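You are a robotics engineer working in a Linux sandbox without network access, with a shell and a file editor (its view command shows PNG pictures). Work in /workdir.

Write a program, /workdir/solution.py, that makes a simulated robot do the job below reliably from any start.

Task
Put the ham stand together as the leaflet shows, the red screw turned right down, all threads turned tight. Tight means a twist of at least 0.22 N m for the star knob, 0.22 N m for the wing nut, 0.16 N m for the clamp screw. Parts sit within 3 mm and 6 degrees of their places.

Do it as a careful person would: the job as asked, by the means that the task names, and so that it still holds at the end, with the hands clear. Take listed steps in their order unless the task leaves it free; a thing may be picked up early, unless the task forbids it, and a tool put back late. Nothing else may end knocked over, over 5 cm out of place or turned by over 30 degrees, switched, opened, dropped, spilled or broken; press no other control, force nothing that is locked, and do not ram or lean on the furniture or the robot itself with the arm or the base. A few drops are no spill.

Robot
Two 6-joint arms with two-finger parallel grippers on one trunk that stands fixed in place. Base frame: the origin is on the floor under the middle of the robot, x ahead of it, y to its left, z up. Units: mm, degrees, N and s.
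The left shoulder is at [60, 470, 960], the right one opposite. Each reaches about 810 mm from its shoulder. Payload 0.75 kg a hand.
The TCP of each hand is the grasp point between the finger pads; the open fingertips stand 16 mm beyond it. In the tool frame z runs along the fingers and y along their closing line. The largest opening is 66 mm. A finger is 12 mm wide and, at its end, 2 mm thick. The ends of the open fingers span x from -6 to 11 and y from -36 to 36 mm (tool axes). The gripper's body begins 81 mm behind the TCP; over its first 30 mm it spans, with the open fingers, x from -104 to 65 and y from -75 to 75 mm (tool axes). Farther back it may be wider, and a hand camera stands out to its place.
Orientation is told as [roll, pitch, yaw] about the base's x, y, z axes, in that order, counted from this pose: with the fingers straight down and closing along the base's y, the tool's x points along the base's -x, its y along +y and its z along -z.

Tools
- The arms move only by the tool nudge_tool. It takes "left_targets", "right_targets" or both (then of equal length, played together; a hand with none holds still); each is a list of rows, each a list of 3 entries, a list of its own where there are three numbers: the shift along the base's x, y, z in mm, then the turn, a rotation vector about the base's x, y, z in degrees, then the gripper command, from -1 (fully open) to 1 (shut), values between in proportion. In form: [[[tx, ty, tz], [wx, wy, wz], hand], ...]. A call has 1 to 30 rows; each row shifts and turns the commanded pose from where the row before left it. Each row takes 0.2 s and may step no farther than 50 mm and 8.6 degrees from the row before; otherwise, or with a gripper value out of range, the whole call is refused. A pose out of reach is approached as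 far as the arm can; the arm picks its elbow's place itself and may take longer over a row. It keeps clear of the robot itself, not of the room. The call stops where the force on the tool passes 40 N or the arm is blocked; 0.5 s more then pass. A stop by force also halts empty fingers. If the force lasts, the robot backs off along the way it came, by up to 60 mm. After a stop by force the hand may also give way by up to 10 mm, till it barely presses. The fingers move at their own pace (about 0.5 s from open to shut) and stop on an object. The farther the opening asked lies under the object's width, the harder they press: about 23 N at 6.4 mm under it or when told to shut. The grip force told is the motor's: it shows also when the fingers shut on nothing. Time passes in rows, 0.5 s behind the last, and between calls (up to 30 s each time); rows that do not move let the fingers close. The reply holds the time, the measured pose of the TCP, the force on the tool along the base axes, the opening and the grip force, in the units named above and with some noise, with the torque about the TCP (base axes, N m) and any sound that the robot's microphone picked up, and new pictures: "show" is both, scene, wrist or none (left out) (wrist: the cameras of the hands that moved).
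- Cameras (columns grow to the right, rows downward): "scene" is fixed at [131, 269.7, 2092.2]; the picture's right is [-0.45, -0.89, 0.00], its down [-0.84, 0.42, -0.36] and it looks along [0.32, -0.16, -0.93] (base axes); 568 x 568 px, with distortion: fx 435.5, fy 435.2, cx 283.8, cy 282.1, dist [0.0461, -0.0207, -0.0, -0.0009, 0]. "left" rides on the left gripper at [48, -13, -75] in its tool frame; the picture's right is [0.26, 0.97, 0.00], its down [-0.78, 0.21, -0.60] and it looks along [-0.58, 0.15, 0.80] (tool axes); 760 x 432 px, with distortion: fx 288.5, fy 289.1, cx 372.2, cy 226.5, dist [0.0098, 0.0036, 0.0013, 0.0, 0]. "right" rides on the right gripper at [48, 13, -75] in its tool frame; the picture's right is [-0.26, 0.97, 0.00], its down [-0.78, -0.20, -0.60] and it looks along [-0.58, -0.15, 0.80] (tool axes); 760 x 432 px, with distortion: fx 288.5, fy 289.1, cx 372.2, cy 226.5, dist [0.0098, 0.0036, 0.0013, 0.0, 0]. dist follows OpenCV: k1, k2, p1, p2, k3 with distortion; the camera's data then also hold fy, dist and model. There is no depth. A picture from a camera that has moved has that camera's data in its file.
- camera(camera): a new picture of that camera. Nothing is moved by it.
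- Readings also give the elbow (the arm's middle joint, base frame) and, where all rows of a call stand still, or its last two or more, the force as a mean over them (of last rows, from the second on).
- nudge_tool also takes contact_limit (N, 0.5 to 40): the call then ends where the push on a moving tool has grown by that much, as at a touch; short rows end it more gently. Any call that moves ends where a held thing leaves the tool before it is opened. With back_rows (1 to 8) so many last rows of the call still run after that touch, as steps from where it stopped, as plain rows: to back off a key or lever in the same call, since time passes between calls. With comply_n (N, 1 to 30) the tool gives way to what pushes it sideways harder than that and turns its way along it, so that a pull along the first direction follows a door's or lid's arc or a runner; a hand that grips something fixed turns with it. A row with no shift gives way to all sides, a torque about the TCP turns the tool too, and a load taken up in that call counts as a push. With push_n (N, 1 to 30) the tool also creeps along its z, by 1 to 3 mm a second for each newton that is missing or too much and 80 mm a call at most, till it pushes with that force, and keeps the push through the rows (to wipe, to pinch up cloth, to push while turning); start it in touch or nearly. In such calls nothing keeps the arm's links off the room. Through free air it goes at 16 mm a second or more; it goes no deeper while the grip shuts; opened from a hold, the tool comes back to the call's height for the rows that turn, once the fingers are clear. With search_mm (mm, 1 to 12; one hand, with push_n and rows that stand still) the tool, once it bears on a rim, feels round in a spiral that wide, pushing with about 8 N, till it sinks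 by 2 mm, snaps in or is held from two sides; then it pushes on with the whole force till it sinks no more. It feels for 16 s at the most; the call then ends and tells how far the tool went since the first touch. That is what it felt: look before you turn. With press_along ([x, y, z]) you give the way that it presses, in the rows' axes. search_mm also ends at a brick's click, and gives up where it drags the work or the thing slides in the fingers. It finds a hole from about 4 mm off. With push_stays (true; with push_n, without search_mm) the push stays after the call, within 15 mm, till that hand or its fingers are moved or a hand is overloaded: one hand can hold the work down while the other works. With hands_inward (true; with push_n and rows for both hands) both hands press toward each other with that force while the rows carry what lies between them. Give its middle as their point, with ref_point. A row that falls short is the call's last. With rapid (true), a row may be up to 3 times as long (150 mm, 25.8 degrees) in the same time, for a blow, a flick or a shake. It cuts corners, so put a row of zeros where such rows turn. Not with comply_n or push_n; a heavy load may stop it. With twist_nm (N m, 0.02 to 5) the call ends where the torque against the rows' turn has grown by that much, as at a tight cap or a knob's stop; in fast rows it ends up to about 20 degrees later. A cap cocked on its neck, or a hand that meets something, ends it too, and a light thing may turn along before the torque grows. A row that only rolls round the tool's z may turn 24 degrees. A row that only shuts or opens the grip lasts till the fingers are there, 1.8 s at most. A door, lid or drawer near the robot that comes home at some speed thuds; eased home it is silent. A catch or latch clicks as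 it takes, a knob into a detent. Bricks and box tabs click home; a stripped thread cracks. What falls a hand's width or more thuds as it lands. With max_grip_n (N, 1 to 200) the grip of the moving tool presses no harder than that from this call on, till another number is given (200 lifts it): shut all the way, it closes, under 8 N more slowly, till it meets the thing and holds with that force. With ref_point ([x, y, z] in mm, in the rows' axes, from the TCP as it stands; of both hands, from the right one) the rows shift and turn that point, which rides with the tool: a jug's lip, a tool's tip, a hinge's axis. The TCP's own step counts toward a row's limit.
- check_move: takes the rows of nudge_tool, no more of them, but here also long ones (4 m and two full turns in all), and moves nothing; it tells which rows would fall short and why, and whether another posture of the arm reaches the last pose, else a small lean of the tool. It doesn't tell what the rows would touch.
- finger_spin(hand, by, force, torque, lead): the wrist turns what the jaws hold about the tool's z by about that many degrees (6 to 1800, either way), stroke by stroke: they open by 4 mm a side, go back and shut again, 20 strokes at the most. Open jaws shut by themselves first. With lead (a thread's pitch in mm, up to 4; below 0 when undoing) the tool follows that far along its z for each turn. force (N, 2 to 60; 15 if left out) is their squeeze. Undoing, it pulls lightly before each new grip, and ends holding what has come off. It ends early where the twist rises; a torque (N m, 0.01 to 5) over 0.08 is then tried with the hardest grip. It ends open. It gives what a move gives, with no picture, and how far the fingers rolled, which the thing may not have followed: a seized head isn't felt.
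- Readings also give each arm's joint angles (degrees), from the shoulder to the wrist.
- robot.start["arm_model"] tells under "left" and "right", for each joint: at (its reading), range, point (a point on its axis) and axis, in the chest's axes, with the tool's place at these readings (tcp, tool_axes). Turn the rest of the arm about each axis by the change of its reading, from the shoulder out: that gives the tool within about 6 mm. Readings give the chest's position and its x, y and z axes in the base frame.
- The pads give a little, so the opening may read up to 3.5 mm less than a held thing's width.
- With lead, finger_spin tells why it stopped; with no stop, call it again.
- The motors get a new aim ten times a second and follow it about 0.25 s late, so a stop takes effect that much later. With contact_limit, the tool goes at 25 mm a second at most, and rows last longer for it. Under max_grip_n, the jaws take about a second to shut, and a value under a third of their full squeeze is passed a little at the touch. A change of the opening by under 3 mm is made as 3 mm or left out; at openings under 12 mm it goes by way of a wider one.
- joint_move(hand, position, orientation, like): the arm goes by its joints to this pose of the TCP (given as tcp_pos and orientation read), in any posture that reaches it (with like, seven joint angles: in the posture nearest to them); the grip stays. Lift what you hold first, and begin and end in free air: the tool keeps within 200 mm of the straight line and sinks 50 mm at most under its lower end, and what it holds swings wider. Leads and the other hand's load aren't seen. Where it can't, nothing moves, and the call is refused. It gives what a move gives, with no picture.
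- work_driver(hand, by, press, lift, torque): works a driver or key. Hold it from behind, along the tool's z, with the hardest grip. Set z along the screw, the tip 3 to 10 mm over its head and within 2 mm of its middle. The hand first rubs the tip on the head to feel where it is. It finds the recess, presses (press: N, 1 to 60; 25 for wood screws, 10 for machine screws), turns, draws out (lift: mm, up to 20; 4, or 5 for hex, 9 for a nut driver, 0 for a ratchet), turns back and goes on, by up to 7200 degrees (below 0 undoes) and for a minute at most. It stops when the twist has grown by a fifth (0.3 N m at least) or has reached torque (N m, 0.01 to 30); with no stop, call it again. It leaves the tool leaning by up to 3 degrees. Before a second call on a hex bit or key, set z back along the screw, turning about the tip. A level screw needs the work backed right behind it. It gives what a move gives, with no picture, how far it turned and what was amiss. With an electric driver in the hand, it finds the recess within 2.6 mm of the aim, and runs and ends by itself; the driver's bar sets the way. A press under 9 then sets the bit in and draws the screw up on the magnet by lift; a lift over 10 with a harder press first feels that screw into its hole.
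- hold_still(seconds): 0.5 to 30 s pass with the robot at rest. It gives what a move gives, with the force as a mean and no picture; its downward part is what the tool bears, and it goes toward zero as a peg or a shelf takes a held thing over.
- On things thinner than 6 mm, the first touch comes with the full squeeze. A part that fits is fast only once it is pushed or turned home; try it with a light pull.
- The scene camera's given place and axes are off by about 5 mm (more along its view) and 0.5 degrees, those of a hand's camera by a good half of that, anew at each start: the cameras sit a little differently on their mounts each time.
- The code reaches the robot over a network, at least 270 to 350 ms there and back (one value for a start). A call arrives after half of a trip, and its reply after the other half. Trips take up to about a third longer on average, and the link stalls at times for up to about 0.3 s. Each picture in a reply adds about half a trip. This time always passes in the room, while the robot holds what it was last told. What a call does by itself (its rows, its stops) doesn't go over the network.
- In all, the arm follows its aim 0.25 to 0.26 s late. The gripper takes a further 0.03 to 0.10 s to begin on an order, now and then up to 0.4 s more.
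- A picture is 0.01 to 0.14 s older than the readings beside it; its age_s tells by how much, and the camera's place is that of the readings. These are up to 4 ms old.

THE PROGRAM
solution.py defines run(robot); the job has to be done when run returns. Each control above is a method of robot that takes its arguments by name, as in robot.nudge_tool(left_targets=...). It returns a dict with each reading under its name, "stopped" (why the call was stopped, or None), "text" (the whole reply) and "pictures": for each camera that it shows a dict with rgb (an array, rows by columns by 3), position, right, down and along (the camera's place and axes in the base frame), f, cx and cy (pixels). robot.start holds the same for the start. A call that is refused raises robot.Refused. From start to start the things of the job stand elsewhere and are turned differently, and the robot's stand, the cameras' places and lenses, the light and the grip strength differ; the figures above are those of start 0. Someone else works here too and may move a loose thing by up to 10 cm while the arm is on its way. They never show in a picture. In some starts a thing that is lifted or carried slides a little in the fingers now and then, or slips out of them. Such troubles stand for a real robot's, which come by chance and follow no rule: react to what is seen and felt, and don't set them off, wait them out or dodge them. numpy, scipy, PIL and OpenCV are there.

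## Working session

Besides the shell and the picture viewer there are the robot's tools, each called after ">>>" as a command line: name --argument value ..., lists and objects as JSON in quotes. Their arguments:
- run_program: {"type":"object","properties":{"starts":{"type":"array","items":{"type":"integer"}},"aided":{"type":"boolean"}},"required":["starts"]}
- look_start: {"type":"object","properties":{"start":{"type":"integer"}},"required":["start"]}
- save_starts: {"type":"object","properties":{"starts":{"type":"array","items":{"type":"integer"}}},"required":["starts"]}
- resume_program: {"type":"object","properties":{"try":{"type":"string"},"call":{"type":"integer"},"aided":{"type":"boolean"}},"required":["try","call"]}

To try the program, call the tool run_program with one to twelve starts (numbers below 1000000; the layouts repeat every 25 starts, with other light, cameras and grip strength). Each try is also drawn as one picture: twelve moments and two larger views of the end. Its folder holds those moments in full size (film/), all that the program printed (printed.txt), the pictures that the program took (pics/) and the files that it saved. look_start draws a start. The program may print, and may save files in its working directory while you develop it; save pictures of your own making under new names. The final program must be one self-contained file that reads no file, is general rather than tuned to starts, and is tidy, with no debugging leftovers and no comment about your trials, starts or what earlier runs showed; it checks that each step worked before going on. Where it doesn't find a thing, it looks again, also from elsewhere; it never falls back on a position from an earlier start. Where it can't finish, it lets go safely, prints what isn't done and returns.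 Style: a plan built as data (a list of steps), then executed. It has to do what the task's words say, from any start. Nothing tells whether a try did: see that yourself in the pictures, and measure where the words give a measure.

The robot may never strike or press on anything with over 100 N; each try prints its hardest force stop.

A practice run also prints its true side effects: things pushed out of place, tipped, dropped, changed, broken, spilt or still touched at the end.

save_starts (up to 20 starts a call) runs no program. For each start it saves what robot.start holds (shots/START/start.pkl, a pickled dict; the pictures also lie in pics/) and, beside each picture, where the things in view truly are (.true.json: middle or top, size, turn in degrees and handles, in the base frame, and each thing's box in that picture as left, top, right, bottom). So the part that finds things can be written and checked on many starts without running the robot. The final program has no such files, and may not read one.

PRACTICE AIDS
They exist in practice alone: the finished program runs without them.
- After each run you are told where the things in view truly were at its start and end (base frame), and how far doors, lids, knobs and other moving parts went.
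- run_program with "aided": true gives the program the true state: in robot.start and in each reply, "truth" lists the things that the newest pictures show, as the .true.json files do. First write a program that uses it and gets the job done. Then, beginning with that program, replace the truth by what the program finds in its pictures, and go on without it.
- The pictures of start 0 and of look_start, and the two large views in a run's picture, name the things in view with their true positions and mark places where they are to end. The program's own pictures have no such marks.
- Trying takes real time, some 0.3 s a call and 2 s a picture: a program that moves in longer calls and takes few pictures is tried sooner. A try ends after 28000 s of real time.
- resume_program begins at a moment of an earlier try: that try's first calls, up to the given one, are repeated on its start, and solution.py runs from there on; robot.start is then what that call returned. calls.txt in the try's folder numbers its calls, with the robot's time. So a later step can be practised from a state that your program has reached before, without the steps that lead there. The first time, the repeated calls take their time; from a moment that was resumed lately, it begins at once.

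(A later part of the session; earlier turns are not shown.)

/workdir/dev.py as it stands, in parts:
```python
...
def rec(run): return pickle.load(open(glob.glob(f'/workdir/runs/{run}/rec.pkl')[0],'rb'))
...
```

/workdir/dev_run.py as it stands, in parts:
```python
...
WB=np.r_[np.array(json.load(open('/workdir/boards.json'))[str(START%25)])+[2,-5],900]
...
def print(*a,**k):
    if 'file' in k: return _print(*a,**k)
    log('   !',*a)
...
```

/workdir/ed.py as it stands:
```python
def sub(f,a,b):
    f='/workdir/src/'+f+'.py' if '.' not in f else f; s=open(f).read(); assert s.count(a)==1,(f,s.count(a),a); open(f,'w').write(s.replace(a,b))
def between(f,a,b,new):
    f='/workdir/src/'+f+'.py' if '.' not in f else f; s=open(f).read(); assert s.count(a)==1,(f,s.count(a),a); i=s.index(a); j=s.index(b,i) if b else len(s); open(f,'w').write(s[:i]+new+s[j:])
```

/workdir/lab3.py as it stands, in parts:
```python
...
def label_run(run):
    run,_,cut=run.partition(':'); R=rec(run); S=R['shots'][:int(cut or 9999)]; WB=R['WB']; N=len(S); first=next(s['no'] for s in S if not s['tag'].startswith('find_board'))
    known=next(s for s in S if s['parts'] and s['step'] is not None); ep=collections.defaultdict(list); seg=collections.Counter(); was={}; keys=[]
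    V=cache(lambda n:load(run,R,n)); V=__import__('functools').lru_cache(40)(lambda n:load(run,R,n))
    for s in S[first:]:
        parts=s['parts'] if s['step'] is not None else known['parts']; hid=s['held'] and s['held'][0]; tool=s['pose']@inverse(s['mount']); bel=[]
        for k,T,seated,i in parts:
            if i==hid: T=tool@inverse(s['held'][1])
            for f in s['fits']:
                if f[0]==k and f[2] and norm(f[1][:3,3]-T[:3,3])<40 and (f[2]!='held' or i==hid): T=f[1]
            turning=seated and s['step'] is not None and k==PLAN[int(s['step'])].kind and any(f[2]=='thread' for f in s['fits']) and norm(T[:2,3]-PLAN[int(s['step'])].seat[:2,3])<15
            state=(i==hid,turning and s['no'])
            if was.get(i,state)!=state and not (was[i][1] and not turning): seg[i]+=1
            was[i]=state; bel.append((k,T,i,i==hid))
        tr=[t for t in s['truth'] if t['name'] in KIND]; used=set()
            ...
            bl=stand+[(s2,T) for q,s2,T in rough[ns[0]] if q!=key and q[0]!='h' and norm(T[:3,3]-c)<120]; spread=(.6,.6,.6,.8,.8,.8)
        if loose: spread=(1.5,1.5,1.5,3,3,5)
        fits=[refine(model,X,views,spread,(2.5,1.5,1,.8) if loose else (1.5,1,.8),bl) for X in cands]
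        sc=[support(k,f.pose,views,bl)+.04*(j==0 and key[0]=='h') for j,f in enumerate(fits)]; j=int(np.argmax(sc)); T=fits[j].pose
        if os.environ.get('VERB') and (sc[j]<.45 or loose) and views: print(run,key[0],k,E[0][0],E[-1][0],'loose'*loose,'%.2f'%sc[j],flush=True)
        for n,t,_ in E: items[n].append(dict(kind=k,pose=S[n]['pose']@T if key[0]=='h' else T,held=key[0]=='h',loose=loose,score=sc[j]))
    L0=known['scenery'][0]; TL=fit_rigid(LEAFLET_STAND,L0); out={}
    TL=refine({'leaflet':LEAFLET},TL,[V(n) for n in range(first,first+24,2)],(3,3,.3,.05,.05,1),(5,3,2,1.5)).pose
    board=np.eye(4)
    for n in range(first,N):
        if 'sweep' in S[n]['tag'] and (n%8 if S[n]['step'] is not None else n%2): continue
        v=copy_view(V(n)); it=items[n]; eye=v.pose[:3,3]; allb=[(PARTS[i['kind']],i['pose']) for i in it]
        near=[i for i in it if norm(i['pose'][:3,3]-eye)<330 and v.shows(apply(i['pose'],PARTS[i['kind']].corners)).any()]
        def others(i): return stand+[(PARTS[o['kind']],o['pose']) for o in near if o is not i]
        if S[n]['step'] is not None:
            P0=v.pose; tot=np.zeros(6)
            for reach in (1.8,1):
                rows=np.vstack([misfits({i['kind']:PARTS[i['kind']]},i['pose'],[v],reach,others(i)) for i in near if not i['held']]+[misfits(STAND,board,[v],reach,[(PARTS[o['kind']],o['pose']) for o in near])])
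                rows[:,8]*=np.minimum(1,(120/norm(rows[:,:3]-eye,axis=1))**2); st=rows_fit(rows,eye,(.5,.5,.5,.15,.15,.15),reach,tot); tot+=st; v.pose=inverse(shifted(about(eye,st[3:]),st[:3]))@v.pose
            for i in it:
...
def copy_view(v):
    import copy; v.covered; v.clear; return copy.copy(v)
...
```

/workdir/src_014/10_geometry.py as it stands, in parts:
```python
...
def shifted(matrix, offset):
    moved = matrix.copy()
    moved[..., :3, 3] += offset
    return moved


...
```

```bash
cd /workdir && cat train.py | head -120; tail -5 train5.log; head -3 keep.txt
```

```text
# usage: train.py OUT STEPS LR [INIT] ; data/*.jpg (RGB order) + *.png labels
import os,sys; os.environ['OPENBLAS_NUM_THREADS']='1'
import numpy as np,cv2,glob,pickle,time
from scipy.linalg.blas import sgemm
cv2.setNumThreads(1); F=np.float32
E=lambda k,d:type(d)(os.environ.get(k,d))
CH=eval(E('CH','(24,56,96,112,112)')); MIX=np.array([[.55,4,-2.5],[.55,-4,-2.5],[.55,0,5]],F)
EQ=E('EQ',4)
def expand(W,kind):
    """W: (k,k,in,out/EQ) -> matrix (k*k*in, out); kinds: first (plain input), mid, head (plain output)"""
    if kind=='bias': return np.tile(W,EQ)
    if kind=='hb': return W
    if kind=='head': return np.tile(W[0,0],(EQ,1))
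    f=np.concatenate([np.rot90(W if kind=='first' else np.roll(W,r*W.shape[2]//EQ,2),r) for r in range(EQ)],3)
    if kind=='first': f=f.reshape(3,2,3,2,4,-1).transpose(0,2,1,3,4,5)
    return f.reshape(-1,f.shape[-1])
def spec():
    S=[('first',6,4,CH[0],1)]
    blk=lambda c:[('mid',3,c,c,1),('mid',1,c,c,.3)]
    for a,b in zip(CH,CH[1:]): S+=[('mid',1,a,b,.7)]+blk(b)
    S+=blk(CH[-1])
    for l in range(len(CH)-2,-1,-1): S+=[('mid',1,CH[l+1],CH[l],.4)]+blk(CH[l])+([('head',1,CH[l],17,.1)] if l<3 else [])
    return S
SPEC=spec()
def init(rng):
    P=[]
    for kind,k,i,o,g in SPEC:
        sh=(k,k,i//EQ,o) if kind=='head' else (k,k,i,o//EQ); P+=[rng.normal(0,g*(2/i/k/k)**.5,sh).astype(F),np.zeros(sh[3],F)]
    P[-1][0]=3; P[-1][16]=-3
    return P
IDX=None
def full(P):
    global IDX
    if IDX is None:
        ar=lambda p:np.arange(p.size).reshape(p.shape); IDX=[(expand(ar(P[2*j]),s[0]),expand(ar(P[2*j+1]),'hb' if s[0]=='head' else 'bias')) for j,s in enumerate(SPEC)]
    return [np.vstack([P[2*j].ravel()[a],P[2*j+1][b]]) for j,(a,b) in enumerate(IDX)]
def gather(G,P):
    out=[]
    for j,(a,b) in enumerate(IDX): out+=[np.bincount(a.ravel(),G[j][:-1].ravel()).reshape(P[2*j].shape).astype(F),np.bincount(b,G[j][-1]).astype(F)]
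    return out
def up(x): return cv2.resize(x,None,fx=2,fy=2,interpolation=cv2.INTER_LINEAR)
K4=np.array([.25,.75,.75,.25],F)
def upT(g): return np.ascontiguousarray(cv2.sepFilter2D(g,-1,K4,K4,anchor=(1,1),borderType=cv2.BORDER_REPLICATE)[::2,::2])
def s2d(x): h,w,c=x.shape; return x.reshape(h//2,2,w//2,2*c).transpose(0,2,1,3).reshape(h//2,w//2,4*c)
def d2s(x): h,w,c=x.shape; return x.reshape(h,w,2,c//2).transpose(0,2,1,3).reshape(2*h,2*w,c//4)
def padded(x):
    h,w,c=x.shape; p=np.zeros((h+3,w+2,c),F); p[1:h+1,1:w+1]=x; return p.reshape(-1,c)
def corr(p,Ws,h,w,bias):
    n=h*(w+2); y=np.empty((n,Ws[0].shape[1]),F); y[:]=bias
    for a in range(0,n,1500):
        b=min(n,a+1500)
        for k in range(9): o=k//3*(w+2)+k%3; sgemm(1.,Ws[k].T,p[a+o:b+o].T,1.,y[a:b].T,overwrite_c=1)
    return y.reshape(h,w+2,-1)[:,:w]
def conv(x,W):
    h,w,c=x.shape; p=padded(x); Ws=W[:-1].reshape(9,c,-1); y=np.maximum(corr(p,Ws,h,w,W[-1]),0)
    def back(g,G,need=True):
        g=g*(y>0); q=padded(g); n=h*(w+2); gq=q[w+3:w+3+n]; Gs=G[:-1].reshape(9,c,-1)
        for a in range(0,n,1000):
            b=min(n,a+1000)
            for k in range(9): o=k//3*(w+2)+k%3; Gs[k]+=p[a+o:b+o].T@gq[a:b]
        G[-1]+=np.ones(n,F)@gq
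        if need: return corr(q,np.ascontiguousarray(Ws[::-1].transpose(0,2,1)),h,w,0)
    return y,back
def lin(x,W,relu=False):
    h,w,c=x.shape; f=x.reshape(-1,c); y=f@W[:-1]+W[-1]
    if relu: np.maximum(y,0,out=y)
    def back(g,G):
        g=g.reshape(h*w,-1)
        if relu: g=g*(y>0)
        G[:-1]+=f.T@g; G[-1]+=np.ones(len(g),F)@g; return (g@W[:-1].T).reshape(h,w,c)
    return y.reshape(h,w,-1),back
def nconv(x,W):
    c=x.shape[2]; r=1/np.sqrt(np.einsum('ijk,ijk->ij',x,x)[...,None]/F(c)+F(.1)); u=x*r; y,b=conv(u,W)
    def back(g,G): g=b(g,G); return (g-u*(np.einsum('ijk,ijk->ij',g,u)[...,None]/F(c)))*r
    return y,back
NORM=E('NORM',1)
def net(x,P):
    B=[]; it=iter(P); M=[]
    def do(f,x,*a): y,b=f(x,next(it),*a); B.append(b); return y
    block=lambda x:x+do(lin,do(nconv if NORM else conv,x))
    x=do(conv,s2d(x)); S=[]
    for _ in CH[1:]:
        S.append(x); m=np.maximum(np.maximum(x[::2,::2],x[1::2,::2]),np.maximum(x[::2,1::2],x[1::2,1::2])); M.append((x,m)); x=block(do(lin,m))
    x=block(x); y=None
    for l in range(len(S)-1,-1,-1):
        x=block(S[l]+up(do(lin,x)))
        if l<3: y=do(lin,x)+(0 if y is None else up(y))
    def back(gy,G):
        Z=list(zip(B,G))
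        def un(g,*a): b,Gi=Z.pop(); return b(g,Gi,*a)
        K=[]; g=0
        for l in range(len(S)):
            if l<3: g=g+un(gy); gy=upT(gy)
            g=g+un(un(g)); K.append(g); g=un(upT(g))
        g=g+un(un(g))
        for _ in S:
            g=un(g+un(un(g))); x,m=M.pop(); k=K.pop(); h,w,c=m.shape
            g=k+((x.reshape(h,2,w,2,c)==m[:,None,:,None])*g[:,None,:,None]).reshape(x.shape)
        un(g,False)
    return y,back
def prep(rgb,mask):
    x=cv2.log((rgb.astype(F)+12)/100)@MIX if E('LOG',1) else rgb.astype(F)/64-1.5
    return np.dstack([x*(mask==0)[...,None],mask.astype(F)])
class Data:
    def __init__(s,files,rng):
        s.rng=rng; s.new=[f.split('/')[-1][:3]>'012' for f in files]; s.I=[np.fromfile(f,np.uint8) for f in files]; s.L=[np.fromfile(f[:-3]+'png',np.uint8) for f in files]; s.spots=[[] for _ in range(17)]; s.sprites=[[] for _ in range(13)]
        for i,f in enumerate(files):
            L=cv2.imdecode(s.L[i],0); C=np.where(L<64,L&15,99); im=None; new=f.split('/')[-1][:3]>='015'
            for k in range(17):
                y,x=np.nonzero(C[::2,::2]==k if k<16 else (L[::2,::2]&(16+64+128))==16)
                if len(y)<6: continue
                for j in rng.integers(len(y),size=int(np.clip(len(y)**.5/(6 if k in(0,13,15) else 5),1,8 if k in(0,13,15) else 16))*(E('NUT',4) if new and k==9 and len(y)>200 else 1)): s.spots[k].append((i,int(2*x[j]),int(2*y[j])))
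                if 0<k<13 and len(y)>150 and (rng.random()<E('SPR',.5) or new and k==9):
                    n,cc,st,_=cv2.connectedComponentsWithStats((C==k).astype(np.uint8))
                    for c in range(1,n):
                        x0,y0,w,h,ar=st[c]
                        if ar<600 or x0<4 or y0<4 or x0+w>756 or y0+h>428: continue
                        win=np.s_[y0-3:y0+h+3,x0-3:x0+w+3]; m=(cc[win]==c).astype(np.uint8); ring=cv2.dilate(m,np.ones((3,3)))>m
                        if np.mean((C[win][ring]!=0)&(C[win][ring]<13)&(k!=9)|(C[win][ring]==99))>.12: continue
                        if im is None: im=cv2.imdecode(s.I[i],1)
30000 [0.6455 0.0395] [0.2319 0.0143] 7904
32000 [0.6522 0.0403] [0.2296 0.0144] 8355
34000 [0.6572 0.0402] [0.2289 0.0139] 8809
36000 [0.6536 0.0406] [0.2392 0.0138] 9249
38000 [0.6471 0.0409] [0.226 0.014] 9714
data/010_start26_002.jpg
data/010_start26_003.jpg
data/010_start26_006.jpg
```

```bash
cd /workdir && grep -H REBASED runs/023_start*/log.txt | cut -c1-150; for s in 22 10 18 20; do echo "== $s"; grep -E "STEP|thread v" runs/023_start$s/log.txt | sed 's/  */ /g' | cut -c1-100 | awk 'NR%3==1 || /STEP/'; done
```

```text
runs/023_start10/log.txt:[347 788]   board [0. 0. 0.] REBASED (1.1 -18.0 -2.2|-0 -0 0) yaw 0.00
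runs/023_start10/log.txt:[478 1131]   board [0. 0. 0.] REBASED (1.4 47.1 1.9|0 0 0) yaw 0.00
runs/023_start10/log.txt:[877 2010]   board [0. 0. 0.] REBASED (-1.9 -0.7 1.4|0 -0 -0) yaw 0.00
runs/023_start20/log.txt:[627 1494]   board [0. 0. 0.] REBASED (0.5 -3.2 -0.0|0 -0 0) yaw 0.00
runs/023_start20/log.txt:[906 2134]   board [0. 0. 0.] REBASED (-0.9 4.6 0.2|0 -0 0) yaw 0.00
runs/023_start22/log.txt:[478 1047]   board [0. 0. 0.] REBASED (-5.3 -3.0 -0.1|-0 0 -0) yaw 0.00
== 22
[78 200] STEP 0 cradle foot on the studs
[128 288] STEP 1 far wing nut
[384 810] thread v84 z 4.4->4.8 yaw -17->25 0.64/0.78 truth-152.0-76.0-39.7 tilt 90/0
[473 1033] STEP 2 near wing nut
[612 1378] thread v102 z 0.8->1.2 yaw 146->-168 0.55/0.74 truth+6.0+3.1-0.9 tilt 0/0
[632 1421] STEP 3 cradle in its foot
[678 1504] STEP 4 drip dish in the recess
[772 1702] STEP 5 far steady pin
[1064 2411] STEP 6 near steady pin
== 10
[92 246] STEP 0 cradle foot on the studs
[133 330] STEP 1 far wing nut
[242 559] thread v72 z 10.8->10.7 yaw 169->141 0.82/0.86 truth-165.7-171.3-54.1 tilt 90/0
[270 612] thread v75 z 10.9->10.9 yaw -12->-12 0.06/0.42 truth-170.7-171.3-54.2 tilt 90/0
[279 626] thread v78 z 10.9->10.9 yaw -12->-12 0.11/0.41 truth-170.7-171.3-54.2 tilt 90/0
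[358 815] thread v84 z 10.1->9.2 yaw 123->173 0.59/0.84 truth-170.0-174.0-52.0 tilt 90/0
[403 927] thread v87 z 4.2->3.0 yaw -120->-126 0.61/0.80 truth-170.0-174.0-45.8 tilt 90/0
[473 1116] STEP 2 near wing nut
[558 1326] thread v107 z 4.8->5.5 yaw -14->-16 0.75/0.79 truth-3.0-27.6+0.7 tilt 0/0
[603 1481] thread v110 z 0.6->1.4 yaw -159->-105 0.51/0.73 truth-3.0-27.6-0.2 tilt 0/0
[620 1521] STEP 3 cradle in its foot
[691 1656] STEP 4 drip dish in the recess
[819 1880] STEP 5 far steady pin
[878 2012] STEP 6 near steady pin
== 18
[116 314] STEP 0 cradle foot on the studs
[150 381] STEP 1 far wing nut
[287 704] thread v83 z 3.1->3.3 yaw -49->-51 0.80/0.77 truth+0.3+1.0-0.6 tilt 0/0
[336 831] STEP 2 near wing nut
[370 908] STEP 3 cradle in its foot
[411 1002] STEP 4 drip dish in the recess
[471 1140] STEP 5 far steady pin
== 20
[96 239] STEP 0 cradle foot on the studs
[138 309] STEP 1 far wing nut
[257 592] thread v68 z 3.0->2.8 yaw -103->-104 0.63/0.80 truth+0.9+0.4-0.3 tilt 0/0
[299 708] STEP 2 near wing nut
[478 1184] thread v115 z 0.0->0.0 yaw 85->144 0.64/0.74 truth+0.3+0.1+0.6 tilt 0/0
[493 1206] STEP 3 cradle in its foot
[525 1267] STEP 4 drip dish in the recess
[587 1412] STEP 5 far steady pin
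[901 2120] STEP 6 near steady pin
```

```bash
cd /workdir && python - <<'E'
from dev import *
for s in (22,10,18,20):
    R=rec('023_start%d'%s); WB=R['WB']; out=[]
    for sh in R['shots']:
        if sh['step'] and sh['step']>0:
            t=[t for t in sh['truth'] if t['name']=='cradle foot']
            if t:
                d=(np.array(t[0]['centre'])-WB-(0,-145,47)).round(0)
                if not out or abs(d-out[-1][1]).max()>1.5: out.append((sh['no'],d,sh['n']))
    print(s,len(R['shots']),out,[ (k,next(x['no'] for x in R['shots'] if x['step']==k)) for k in range(7) if any(x['step']==k for x in R['shots'])])
E
cat dev.py | head -50
```

```text
22 329 [(45, array([1., 0., 0.]), 130), (83, array([-4.,  0.,  0.]), 356), (85, array([3., 0., 0.]), 414), (86, array([6., 3., 0.]), 444), (100, array([6., 5., 0.]), 560)] [(0, 36), (1, 45), (2, 87), (3, 106), (4, 116), (5, 133), (6, 249)]
10 261 [(51, array([0., 0., 0.]), 135), (74, array([ -8., -10.,   8.]), 267), (80, array([-5.,  8.,  2.]), 308), (81, array([-2., 20.,  1.]), 340), (84, array([-2., 22.,  1.]), 358), (87, array([-1., 18.,  1.]), 403), (89, array([ -3., -27.,   0.]), 476)] [(0, 42), (1, 51), (2, 89), (3, 113), (4, 128), (5, 149), (6, 162)]
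18 241 [(60, array([-1.,  1.,  0.]), 152), (148, array([-21.,   4.,   0.]), 588), (149, array([-31.,   8.,   0.]), 591)] [(0, 51), (1, 60), (2, 88), (3, 98), (4, 110), (5, 125)]
20 384 [(54, array([1., 0., 0.]), 140)] [(0, 45), (1, 54), (2, 73), (3, 118), (4, 127), (5, 140), (6, 249)]
import glob,sys
for f in sorted(glob.glob('/workdir/src/*.py'))+['/workdir/dev_log.py']: exec(compile(open(f).read(),f,'exec'))
class Fake:
    def __init__(s,start): s.start=start
def loadrun(run):
    D=pickle.load(open(f'/workdir/runs/{run}/data.pkl','rb')); arms={h:Arm(Fake(D['start']),h) for h in SHOULDERS}; V=[]
    for a in arms.values(): a.base=shifted(a.base,-D['W'])
    for s in D['shots']:
        p=dict(s['pic'],rgb=cv2.imread(f'/workdir/runs/{run}/'+s['file'])[...,::-1].copy())
        if s['side']=='scene': v=View(p,arms['left'],arms['left'].joints,0); v.arm=None
        else: a=arms[s['side']]; a.opening=s['opening']; v=View(p,a,s['joints'],a.opening)
        v.shot=s; V.append(v)
    return D,arms,V
def sheet(ims,cols,k=1,name='view/a.png'):
    ims=[cv2.resize(i,None,fx=k,fy=k,interpolation=cv2.INTER_AREA if k<1 else cv2.INTER_CUBIC) for i in ims]
    while len(ims)%cols: ims.append(np.zeros_like(ims[0]))
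    cv2.imwrite('/workdir/'+name,np.vstack([np.hstack(ims[i:i+cols]) for i in range(0,len(ims),cols)])[...,::-1])
def loadcal(run):
    D,arms,V=loadrun(run); out,P=pickle.load(open(f'/workdir/runs/{run}/cal.pkl','rb'))
    for h,a in arms.items(): a.base,a.offsets,a.mount,a.X=out[h]
    for v,p in zip(V,P): v.pose=p
    return D,arms,V
def rect(v,o,u,w,W,H,k=4,gain=1.2,grid=10):
    a,b=np.meshgrid((np.arange(int(W*k))+.5)/k-W/2,H/2-(np.arange(int(H*k))+.5)/k)
    uv=v.project(np.array(o)+a[...,None]*np.array(u)+b[...,None]*np.array(w)).astype('f')
    im=cv2.remap(v.rgb,uv[...,0],uv[...,1],cv2.INTER_CUBIC); im=(255*np.clip(im/255*gain,0,1)**.8).astype(np.uint8); ov=im.copy()
    for t in range(-900,901,grid) if grid else []:
        X_=int((t+W/2)*k); Y_=int((H/2-t)*k); col=(255,0,0) if t==0 else (0,255,255)
        cv2.line(ov,(X_,0),(X_,im.shape[0]),col,1); cv2.line(ov,(0,Y_),(im.shape[1],Y_),col,1)
    return cv2.addWeighted(im,.75,ov,.25,0)
def grad_border(view,kind,uv,n,is_rim,rg):
    rg=round(float(np.median(rg))*4)/4
    if not hasattr(view,'soft'): view.soft=cv2.GaussianBlur(np.sqrt(view.rgb.astype('f')/255),(0,0),.7)
    d=np.arange(-rg-1,rg+1.01,.25); Q=uv[:,None]+n[:,None]*d[:,None]; tt=np.c_[-n[:,1],n[:,0]][:,None]
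    prof=np.mean([cv2.remap(view.soft,(Q+tt*k)[...,0].astype('f'),(Q+tt*k)[...,1].astype('f'),cv2.INTER_CUBIC) for k in (-1.5,0,1.5)],0)
    g=np.linalg.norm(prof[:,4:]-prof[:,:-4],axis=2); d=d[2:-2]; j=(g*np.exp(-.5*(d/rg)**2)).argmax(1); r=np.arange(len(j))
    for _ in range(4): j=np.clip(j,1,len(d)-2); j=j+np.stack([g[r,j-1],g[r,j],g[r,j+1]]).argmax(0)-1
    return d[j],np.minimum(g[r,j]/.05,1)*(j>0)*(j<len(d)-1)
def draw(v,items,centre=None,sz=(100,100),k=3,gain=1.3):
    c=v.project(np.array(centre,float)) if centre is not None else np.array(sz)/2
    M=np.array([[k,0,(sz[0]/2-c[0])*k],[0,k,(sz[1]/2-c[1])*k]])
    im=cv2.warpAffine(np.clip(v.rgb*gain,0,255).astype(np.uint8),M,(int(sz[0]*k),int(sz[1]*k)),flags=cv2.INTER_CUBIC)
    for sh,T in items:
        o=outline(sh,T,v)
        for u,h in zip(o[1]*k+M[:,2],o[4]): cv2.circle(im,(int(u[0]*8),int(u[1]*8)),7,(255,0,255) if h else (0,255,0),-1,cv2.LINE_AA,3)
    return im
RUNS=sorted(f.split('/')[-2] for f in glob.glob('/workdir/runs/01[0-2]*/data.pkl'))
def loadal(run):
    D,arms,V=loadrun(run); out,P=pickle.load(open(f'/workdir/runs/{run}/cal2.pkl','rb')); D['W']=D['W']+[0,-3,0]
    for h,a in arms.items(): a.base,a.offsets,a.mount,a.X=out[h]
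```

```bash
cd /workdir && python - <<'E'
from ed import *
sub('lab3.py',"known=next(","""SH={'023_start22':[(83,None),(87,(6,4,0))],'023_start10':[(73,None),(90,(-3,-27,0))],'023_start18':[(148,None)],'023_start20':[]}.get(run,[]); D={}
    for s in S:
        D[s['no']]=d=([(0,(0,0,0))]+[x for x in SH if x[0]<=s['no']])[-1][1]; s['truth']=[dict(t,centre=np.array(t['centre'])-d) for t in s['truth']] if d else []
    known=next(""")
sub('lab3.py',"    for s in S[first:]:\n","    for s in S[first:]:\n        if not D[s['no']]: continue\n")
sub('lab3.py',"        v=copy_view(V(n)); it=items[n]","        if not D[n]: continue\n        TL=shifted(TL0,-np.array(D[n],float)); v=copy_view(V(n)); it=items[n]")
sub('lab3.py',"    board=np.eye(4)\n","    board=np.eye(4); TL0=TL\n")
E
export OPENBLAS_NUM_THREADS=1
(python lab3.py 023_start22 023_start18 023_start13 023_start21 > la.log 2>&1 &) ; (python lab3.py 023_start20 023_start10 023_start3 023_start17 > lb.log 2>&1 &)
awk '/STEP 1 /,/STEP 3/' runs/023_start18/log.txt | cut -c1-170 | grep -v "board \[" | head -90
```

```text
[150 381] STEP 1 far wing nut
[156 399]   locate v62 True moved 7.1 0.87/0.85 truth-0.5-0.7-1.6 tilt 90/88
[159 410]   locate v63 True moved 3.8 0.75/0.81 truth+0.2+0.4-0.0 tilt 90/90
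[159 410]   pick right at [-108. -142.   16.] cost 20.0 pinch 1 tilt 4 hold (2.5 17.5 5.0|89 -18 -18)
[171 424]   hold v64 open 9.4/10.0 shift(tool) [ 0.1  0.1 -0. ] [ 0. -0.  0.] 0.73/0.80 truth+1.0+0.7+0.0 tilt 88/88
[173 432]   hold v65 open 9.4/10.0 shift(tool) [-2.7  0.6  5.3] [ 0. -0.  1.] 0.76/0.67 truth-0.8+5.0+2.7 tilt 31/33
[175 434]   hold v66 open 9.4/10.0 shift(tool) [-0.3 -0.1 -0.1] [ 0. -0. -0.] 0.80/0.72 truth-0.5+5.1+2.3 tilt 25/26
[175 434]   put down (-74.4 -390.5 12.5|28 5 79) fall 0.00 cost 14.9
[177 438]   let go at (-74.4 -390.5 9.6|28 5 79) F [-1.5  0.7  2.9]
[183 451]   locate v67 True moved 7.3 0.78/0.82 truth+0.9+0.0+0.6 tilt 0/5
[185 454]   locate v68 True moved 0.7 0.76/0.81 truth+1.2+0.3+0.1 tilt 0/5
[185 454]   pick right at [ -77. -384.   18.] cost 6.8 pinch 0 tilt 5 hold (4.1 0.0 18.6|-0 -173 -0)
[190 461]   hold v69 open 14.8/16.0 shift(tool) [-0.  -0.3 -0.1] [-0.  0.  0.] 0.81/0.80 truth+1.1+0.7+0.2 tilt 3/5
[192 467]   hold v70 open 14.8/16.0 shift(tool) [0.1 0.2 0.1] [0. 0. 0.] 0.76/0.65 truth+1.5+0.9+0.2 tilt 4/0
[192 467]   put down (-75.0 -390.0 8.0|0 0 140) fall 3.00 cost 14.6
[194 471]   let go at (-75.3 -388.4 11.2|0 -0 140) F [ 0.3 -0.2  1.1]
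[199 478]   locate v71 True moved 2.2 0.83/0.85 truth+1.0+0.9-0.6 tilt 0/3
[202 487]   locate v72 True moved 1.5 0.68/0.80 truth+0.7+0.4+0.2 tilt 0/0
[202 487]   pick right at [ -74. -388.   18.] cost 6.4 pinch 0 tilt 7 hold (4.1 0.0 18.6|-0 -173 -0)
[207 494]   hold v73 open 14.8/16.0 shift(tool) [-0.4  0.2 -0.2] [ 0.  0. -0.] 0.81/0.78 truth+0.4+1.2+0.1 tilt 1/1
[209 501]   hold v74 open 14.8/16.0 shift(tool) [0.4 0.  0.2] [-0. -0. -0.] 0.81/0.79 truth+1.2+1.0+0.0 tilt 0/0
[209 501]   put down (-75.0 -390.0 8.0|-0 -0 -120) fall 3.00 cost 14.5
[211 504]   let go at (-75.8 -389.5 10.9|-0 0 -120) F [0.6 0.9 1.4]
[216 511]   locate v75 True moved 2.0 0.79/0.79 truth-0.3+0.1-0.4 tilt 0/5
[219 520]   locate v76 True moved 0.8 0.70/0.78 truth+0.0-0.1-0.4 tilt 0/3
[219 520]   pick right at [ -75. -389.   18.] cost 6.4 pinch 0 tilt 10 hold (4.1 0.0 18.6|-0 -173 -0)
[231 535]   hold v77 open 14.8/16.0 shift(tool) [ 0.1 -0.3  0. ] [-0. -0.  0.] 0.77/0.81 truth+0.7-0.2+0.7 tilt 3/4
[233 542]   hold v78 open 14.8/16.0 shift(tool) [0.8 0.2 0.4] [ 0.  0. -0.] 0.71/0.81 truth+1.2+0.7+1.1 tilt 2/0
[243 555]   enter True calls 10 tilt 8 off (0.4 -0.2 -4.6|-1 -0 -0) F [-3.1 -2.7  2.2]
[244 555]   hold v79 open 14.8/16.0 shift(tool) [-0.3  0.1 -0.1] [ 0.  1. -0.] 0.74/0.82 truth+1.5+0.9+0.3 tilt 0/1
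[245 559]   let go at (42.5 -145.6 47.6|-1 -1 139) F [-1.9 -2.9 -1.3]
[252 570]   confirm v81 True 0.88/0.86 (-0.0 -0.2 7.9|-0 0 -39) truth+1.3+1.0-0.3 tilt 0/0
[253 572] CHECKPOINT next [1] cpu 68 mem 337
[253 572]   turning right tilt [ 5.  6.  7. 10. 10. 10. 10.] slant [-5. -5. -3.  0.  0.  0.  0.] elbow [43. 44. 46. 50. 54. 53. 47.] span 195.00 h 7.9 to 0.0
[270 640]   thread v82 z 5.3->5.6 yaw -45->-51 0.75/0.79 truth+1.3+1.0+0.0 tilt 0/0
[287 704]   thread v83 z 3.1->3.3 yaw -49->-51 0.80/0.77 truth+0.3+1.0-0.6 tilt 0/0
[312 778]   thread v84 z 0.8->0.9 yaw -49->-6 0.69/0.78 truth+1.3+1.0-0.3 tilt 0/0
[318 789]   stroke  0 to 31 True open 14.90 M -0.07 F [1.  0.4 0.9] [ 0.5  0.1 -0.7] [-0.8  1.2 -1.5] stopped t hand): the torqu
[319 796]   stroke slow 0 to 58 True open 15.70 M 1.01 F [ 0.6 -1.3  2.7] [-0.8  1.2 -1.5] [-1.6  1.7 -1. ]  
[321 799]   thread v85 z 0.7->0.7 yaw -64->-35 0.65/0.79 truth+0.3+1.0-0.1 tilt 0/0
[326 809]   stroke  0 to 45 True open 14.20 M -0.07 F [-3.9 -1.7  0.5] [-0.2  0.4 -0.9] [ 0.1 -1.   0.2] stopped t hand): the torqu
[327 817]   stroke slow 0 to 72 True open 16.70 M 1.26 F [4.8 3.3 0.3] [ 0.1 -1.   0.2] [-1.4  2.2  1.4]  
[335 829]   confirm v87 True 0.59/0.78 (0.1 -0.2 -0.7|-1 0 -46) truth+1.0+0.1+0.7 tilt 0/0
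[336 831] CHECKPOINT next [2] cpu 71 mem 338
[336 831] STEP 2 near wing nut
[342 843]   locate v90 True moved 3.6 0.52/0.66 truth-77.3+371.7+41.9 tilt 0/125
[345 853]   locate v91 True moved 2.3 0.70/0.75 truth-78.0+373.0+42.9 tilt 0/124
[345 853]   pick right at [ 121. -518.    8.] cost 28.3 pinch 1 tilt 26 hold (7.1 15.6 5.0|-23 -115 115)
[357 868]   hold v92 open 9.6/10.0 shift(tool) [ 2.5 -0.6  0.3] [-0.  4.  0.] 0.87/0.86 truth-79.2+374.3+14.8 tilt 0/110
[358 872]    ! stopped in row 7 (right hand): the held thing left the tool; the commanded pose is now the measured one {} travel go
[358 872]    ! near wing nut: stopped in row 7 (right hand): the held thing left the tool; the commanded pose is now the measured one
[360 873]   hold v93 open 0.0/10.0 shift(tool) [0. 0. 0.] [0. 0. 0.] 0.52/0.07 truth-24.2+312.9-102.7 tilt 0/80
[360 873]    ! near wing nut: the part has slipped out of the fingers
[368 888] spot 4 views; odd [('nut', array([ 228., -254.,   51.]), 'truth-184.6+108.9+0.5 tilt 0/53')] missing []
[368 888]    ! near wing nut: there is no place to look at the part from
[368 888]    ! near wing nut: there is no place to look at the part from
[368 888]    ! near wing nut: there is no place to look at the part from
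[368 888]    ! near wing nut: there is no place to look at the part from
[368 888]    ! near wing nut: there is no place to look at the part from
[368 888]    ! near wing nut: there is no place to look at the part from
[368 888]    ! near wing nut: there is no place to look at the part from
[368 888]    ! near wing nut: there is no place to look at the part from
[368 888]    ! near wing nut: there is no place to look at the part from
[368 888]    ! near wing nut: there is no place to look at the part from
[368 888]    ! near wing nut: there is no place to look at the part from
[368 888]    ! near wing nut: there is no place to look at the part from
[368 888]    ! near wing nut: there is no place to look at the part from
[368 888]    ! near wing nut: there is no place to look at the part from
[368 888]    ! near wing nut: there is no place to look at the part from
[368 888]    ! near wing nut: there is no place to look at the part from
[368 888]    ! near wing nut: there is no place to look at the part from
[368 888]    ! near wing nut: there is no place to look at the part from
[368 888] FAILED GiveUp('too many tries')  ['run', 'do']
[370 908] CHECKPOINT next [3] cpu 92 mem 374
[370 908] STEP 3 cradle in its foot
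```

```bash
cd /workdir && awk '/STEP 5 /,/not where/' runs/023_start18/log.txt | cut -c1-190 | head -70; cat runs/023_start18/printed.txt | tail -8 | cut -c1-250
```

```text
[471 1140] STEP 5 far steady pin
[477 1159]   board [-1.4 -0.  -0. ]  yaw -0.18
[479 1166]   locate v127 True moved 2.3 0.91/0.64 truth+1.0-0.4-0.6 tilt 0/2
[481 1173]   locate v128 True moved 0.5 0.84/0.71 truth+1.0-0.4-0.2 tilt 0/2
[481 1173]   pick right at [  69. -325.   46.] cost 0.3 pinch 0 tilt 44 hold (-2.5 0.0 52.0|0 135 0)
[489 1183]   hold v129 open 10.8/12.0 shift(tool) [ 0.5 -0.2  0.3] [ 0. -0. -0.] 0.73/0.61 truth+0.4+0.1+1.3 tilt 2/1
[491 1190]   hold v130 open 10.8/12.0 shift(tool) [0.3 0.3 0.2] [-0.  0.  0.] 0.81/0.79 truth-0.0+0.0+0.9 tilt 1/0
[491 1190]   board [-1.4 -0.  -0. ]  yaw -0.18
[501 1203]   enter True calls 10 tilt 44 off (-1.4 -0.8 -8.6|1 1 -1) F [1.8 2.7 1.1]
[504 1207]   hold v131 open 10.8/12.0 shift(tool) [-1.2  0.2 -0.7] [-0.  0.  0.] 0.33/0.54 truth+0.5-0.1-0.2 tilt 4/2
[504 1207]   lower True fall 0.00 z 74 73
[504 1207]   let go at (51.9 -62.3 18.2|1 1 -1) F [2.6 3.6 5.2]
[511 1218]   board [-1.7  1.3 -0.3]  yaw -0.09
[515 1227]   board [-1.5  1.5  0.1]  yaw -0.34
[515 1227]   locate v135 False moved 0.0 0.22/0.34 truth+1.6+0.2+1.0 tilt 0/0
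[515 1227]    ! far steady pin: the part is not where it was
  File "solution.py", line 1605, in park
    self.go(self.busy, self.busy.parked, self.room())
    ~~~~~~~^^^^^^^^^^^^^^^^^^^^^^^^^^^^^^^^^^^^^^^^^^
  File "solution.py", line 1599, in go
    stops = route(arm, room.whole, goal, np.vstack([*map(finger_skin, openings), load]))
  File "solution.py", line 1196, in route
    raise NoWay(f'the {arm.side} arm finds no free way')
<run_path>.NoWay: the left arm finds no free way
```

```bash
cd /workdir && awk '/not where/,0' runs/023_start18/log.txt | grep -v "no place to look" | cut -c1-190 | head -40; grep -n "lower False" -B3 -A6 runs/023_start{13,21,3,17}/log.txt | cut -c10-200 | grep -v "board \["
```

```text
[515 1227]    ! far steady pin: the part is not where it was
[523 1243] spot 4 views; odd [('pin', array([  66., -268.,   55.]), 'truth+3.9-1.7-9.3 tilt 0/21')] missing []
[525 1248]   locate v140 True moved 41.1 0.82/0.77 truth-3.3+0.8-9.7 tilt 0/112
[527 1253]   locate v141 True moved 39.1 0.76/0.75 truth+1.8-0.0+2.5 tilt 0/174
[529 1256]   locate v142 True moved 4.9 0.84/0.81 truth+2.5+1.2+1.4 tilt 0/175
[531 1261]   locate v143 True moved 4.8 0.78/0.83 truth+1.1-0.2+1.1 tilt 0/180
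[531 1261]   pick right at [  69. -270.   45.] cost 2.6 pinch 0 tilt 45 hold (-2.5 0.0 52.0|0 135 0)
[543 1275]   hold v144 open 10.4/12.0 shift(tool) [-0.5  0.4 -0. ] [-0. -1.  0.] 0.68/0.76 truth+0.9+0.8+1.0 tilt 1/1
[545 1278]   hold v145 open 10.6/12.0 shift(tool) [ 0.5 -0.3  0.1] [ 0.  1. -0.] 0.58/0.79 truth+1.0+1.0+0.8 tilt 1/1
[545 1278]   board [-1.3 -0.1 -0.1]  yaw -0.10
[567 1311]   enter False calls 22 tilt 40 off (0.8 -1.7 2.9|8 4 -4) F [11.7 -2.  13.2]
[570 1314]   hold v146 open 10.8/12.0 shift(tool) [-4.6  0.   2.5] [  0. -18.  -0.] 0.50/0.51 truth-0.1+0.8+0.8 tilt 13/13
[572 1317]   hold v147 open 10.8/12.0 shift(tool) [0.6 0.2 0.4] [-0. -1.  0.] 0.57/0.40 truth+2.7+0.4+0.8 tilt 9/0
[572 1317]   board [-1.7 -0.  -0.1]  yaw -0.19
[583 1332]    ! None {'heard': 'thud'} rub enter
[583 1332]   enter True calls 11 tilt 24 off (-10.6 12.2 -3.8|4 2 0) F [ 6.9 -5.6 13.7]
[588 1341]   hold v148 open 10.8/12.0 shift(tool) [-1.3 -0.2 -0.8] [ 0.  1. -0.] 0.30/0.33 truth+3.9+0.2+6.5 tilt 7/6
[588 1341]   lower False fall 0.00 z 82 80 80 78
[591 1344]   hold v149 open 10.8/12.0 shift(tool) [ 4.7 -1.2 -4.8] [ 7.  6. -5.] 0.42/0.40 truth+7.2+5.9+3.7 tilt 5/14
[593 1347]   hold v150 open 10.8/12.0 shift(tool) [-6.7  2.1 -1.2] [ -7. -25.   2.] 0.78/0.62 truth+4.9-0.1+1.4 tilt 17/24
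[595 1353]   hold v151 open 10.8/12.0 shift(tool) [0.4 0.1 0.2] [-0. -0.  0.] 0.76/0.03 truth+4.8-0.7-1.2 tilt 9/1
[595 1353]   put down (-75.0 -390.0 8.0|0 0 0) fall 0.00 cost 7.3
[597 1357]   let go at (-73.4 -389.9 8.6|0 -1 0) F [-0.9 -2.3  9.6]
[602 1364]   locate v152 False moved 0.0 0.20/0.00 truth+33.0-8.0-24.0 tilt 90/0
[602 1364]    ! far steady pin: the part is not where it was
[610 1382] spot 4 views; odd [] missing ['pin']
[660 1498] spot 12 views; odd [] missing ['pin']
[698 1581] spot 12 views; odd [] missing ['pin']
[735 1662] spot 12 views; odd [] missing ['pin']
[789 1797] spot 12 views; odd [] missing ['pin']
[789 1797] FAILED GiveUp('too many tries')  ['run', 'do']
start21/log.txt-12-[108 265]   enter True calls 10 tilt 52 off (0.1 0.1 -5.6|1 0 0) F [ 6.3 -2.4  0.8]
start21/log.txt-13-[111 268]   hold v40 open 34.4/38.0 shift(tool) [1.3 0.  0.9] [ 0. -1.  0.] 0.72/0.95 truth+0.2+0.1-0.2 tilt 2/1
start21/log.txt:14:[111 268]   lower False fall 35.00 z 208 208
start21/log.txt-15-[114 272]   hold v41 open 34.4/38.0 shift(tool) [ 0.1 -0.1  0.1] [ 0. -0.  0.] 0.73/0.94 truth+0.9-0.7+0.2 tilt 2/1
start21/log.txt-16-[116 275]   hold v42 open 34.4/38.0 shift(tool) [-0.2 -0.1 -0.2] [ 0.  0. -0.] 0.74/0.94 truth+0.4-0.2+0.2 tilt 2/0
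start21/log.txt-18-[125 287]   enter True calls 9 tilt 52 off (0.7 0.7 -9.5|-1 -0 -1) F [ 8.  -3.   1.4]
start21/log.txt-19-[136 310]   hold v43 open 34.2/38.0 shift(tool) [0.  0.4 1.5] [ 0. -1.  0.] 0.53/0.88 truth+0.3-0.0+0.4 tilt 2/2
start21/log.txt-20-[136 310]   lower True fall 35.00 z 205 193 178 167 153 139 123 109 95 80

start3/log.txt-11-[120 291]   enter True calls 9 tilt 45 off (0.2 -0.5 -5.4|0 0 0) F [ 5.  -1.1  1.8]
start3/log.txt-12-[123 295]   hold v45 open 34.3/38.0 shift(tool) [0.4 0.1 0.3] [ 0. -0.  0.] 0.60/0.94 truth+0.8+0.3-0.7 tilt 0/0
start3/log.txt:13:[123 295]   lower False fall 6.00 z 202 202
start3/log.txt-14-[126 299]   hold v46 open 34.3/38.0 shift(tool) [-0.3 -0.  -0.1] [-0.  0. -0.] 0.65/0.94 truth-0.0+0.0-1.4 tilt 0/1
start3/log.txt-15-[128 302]   hold v47 open 34.3/38.0 shift(tool) [ 0.1 -0.2  0.1] [-0. -0. -0.] 0.73/0.93 truth+0.4+0.2-0.7 tilt 1/0
start3/log.txt-17-[137 315]   enter True calls 9 tilt 46 off (-0.4 -0.7 -4.3|0 1 0) F [1.  0.6 2.4]
start3/log.txt-18-[154 351]   hold v48 open 34.3/38.0 shift(tool) [-0.2  0.1 -0.2] [ 0. -0.  0.] 0.52/0.87 truth-0.2-0.9-1.5 tilt 0/1
start3/log.txt-19-[154 351]   lower True fall 25.00 z 203 197 190 183 175 165 156 146 136 127 117 106 98 88 77 67

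start17/log.txt-32-[166 389]   enter True calls 3 tilt 34 off (-0.0 0.7 -6.1|0 0 0) F [ 2.3 -3.4  2.2]
start17/log.txt-33-[172 399]   hold v57 open 34.2/38.0 shift(tool) [ 1.6  0.2 -0.8] [ 0.  1. -0.] 0.60/0.79 truth-0.2-1.1+0.5 tilt 0/0
start17/log.txt:34:[172 399]   lower False fall 65.00 z 213 202 191 181 181
start17/log.txt-35-[175 404]   hold v58 open 34.2/38.0 shift(tool) [-0.1 -0.1  1.4] [-0. -2.  0.] 0.77/0.91 truth-0.8-0.2+0.9 tilt 0/2
start17/log.txt-36-[177 407]   hold v59 open 34.2/38.0 shift(tool) [-0.1  0.  -0. ] [-0.  0.  0.] 0.76/0.90 truth-0.9+0.3+0.5 tilt 2/1
start17/log.txt-38-[184 417]   enter True calls 7 tilt 33 off (0.8 -0.7 -5.3|-0 -0 -0) F [ 2.2 -2.8  2.3]
start17/log.txt-39-[197 444]   hold v60 open 34.2/38.0 shift(tool) [-0.1 -0.2 -0. ] [ 0. -0. -0.] 0.64/0.91 truth-1.5-0.6+1.0 tilt 2/1
start17/log.txt-40-[197 444]   lower True fall 65.00 z 214 203 195 186 178 167 158 150 141 132 124 120
```

```bash
cd /workdir && cat v2.py; ls runs/023_start18 | grep -v "^v[0-9]" | head -30; rm -f view/*.png; python - <<'E'
import cv2,numpy as np
ims=[cv2.imread('/workdir/runs/023_start18/v%03d.jpg'%n) for n in (92,93,94,95,96,97)]
cv2.imwrite('/workdir/view/a.png',np.vstack([np.hstack(ims[i:i+2]) for i in (0,2,4)]))
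E
```

```text
from label import *
ims=[]; mode=os.environ.get('M','f')
for spec in sys.argv[1:]:
    r,ns=spec.split(':'); run=r if 'start' in r else '%03d_start%s'%(int(r.split('.')[0]),r.split('.')[1]); R=rec(run)
    for n in eval('[%s]'%ns):
        v=shot(run,R,n); d=v.shot; items=[(PARTS[f[0]],f[1]) for f in d['fits']][-1:]; kind=PLAN[d['step']].kind if d['step'] is not None else None
        c=apply(items[0][1],items[0][0].middle) if items else apply(v.tool,[0,0,10]); z=float(os.environ.get('Z',1.5)); sz=(380/z,300/z)
        for it in ([items] if mode=='f' else [[],items] if mode=='b' else [[]]): im=draw(v,it,c,sz,z,1.15); cv2.putText(im,'%s %d %s'%(r,n,d['tag'][:18]),(3,14),0,.5,(255,255,0)); ims.append(im)
        if mode=='n':
            L=cv2.resize(np.argmax([v.labels[l] for l in LABELS[:-1]],0).astype(np.uint8),(760,432),interpolation=0); L[v.covered>0]=128; v.rgb=show(v.rgb,L); ims.append(draw(v,items,c,sz,z,1))
sheet(ims,4)
calls.txt
ck_1001.8.pkl
ck_1139.5.pkl
ck_314.0.pkl
ck_380.7.pkl
ck_571.9.pkl
ck_831.1.pkl
ck_908.4.pkl
film
film.png
log.txt
pics
printed.txt
rec.pkl
solution.py
```

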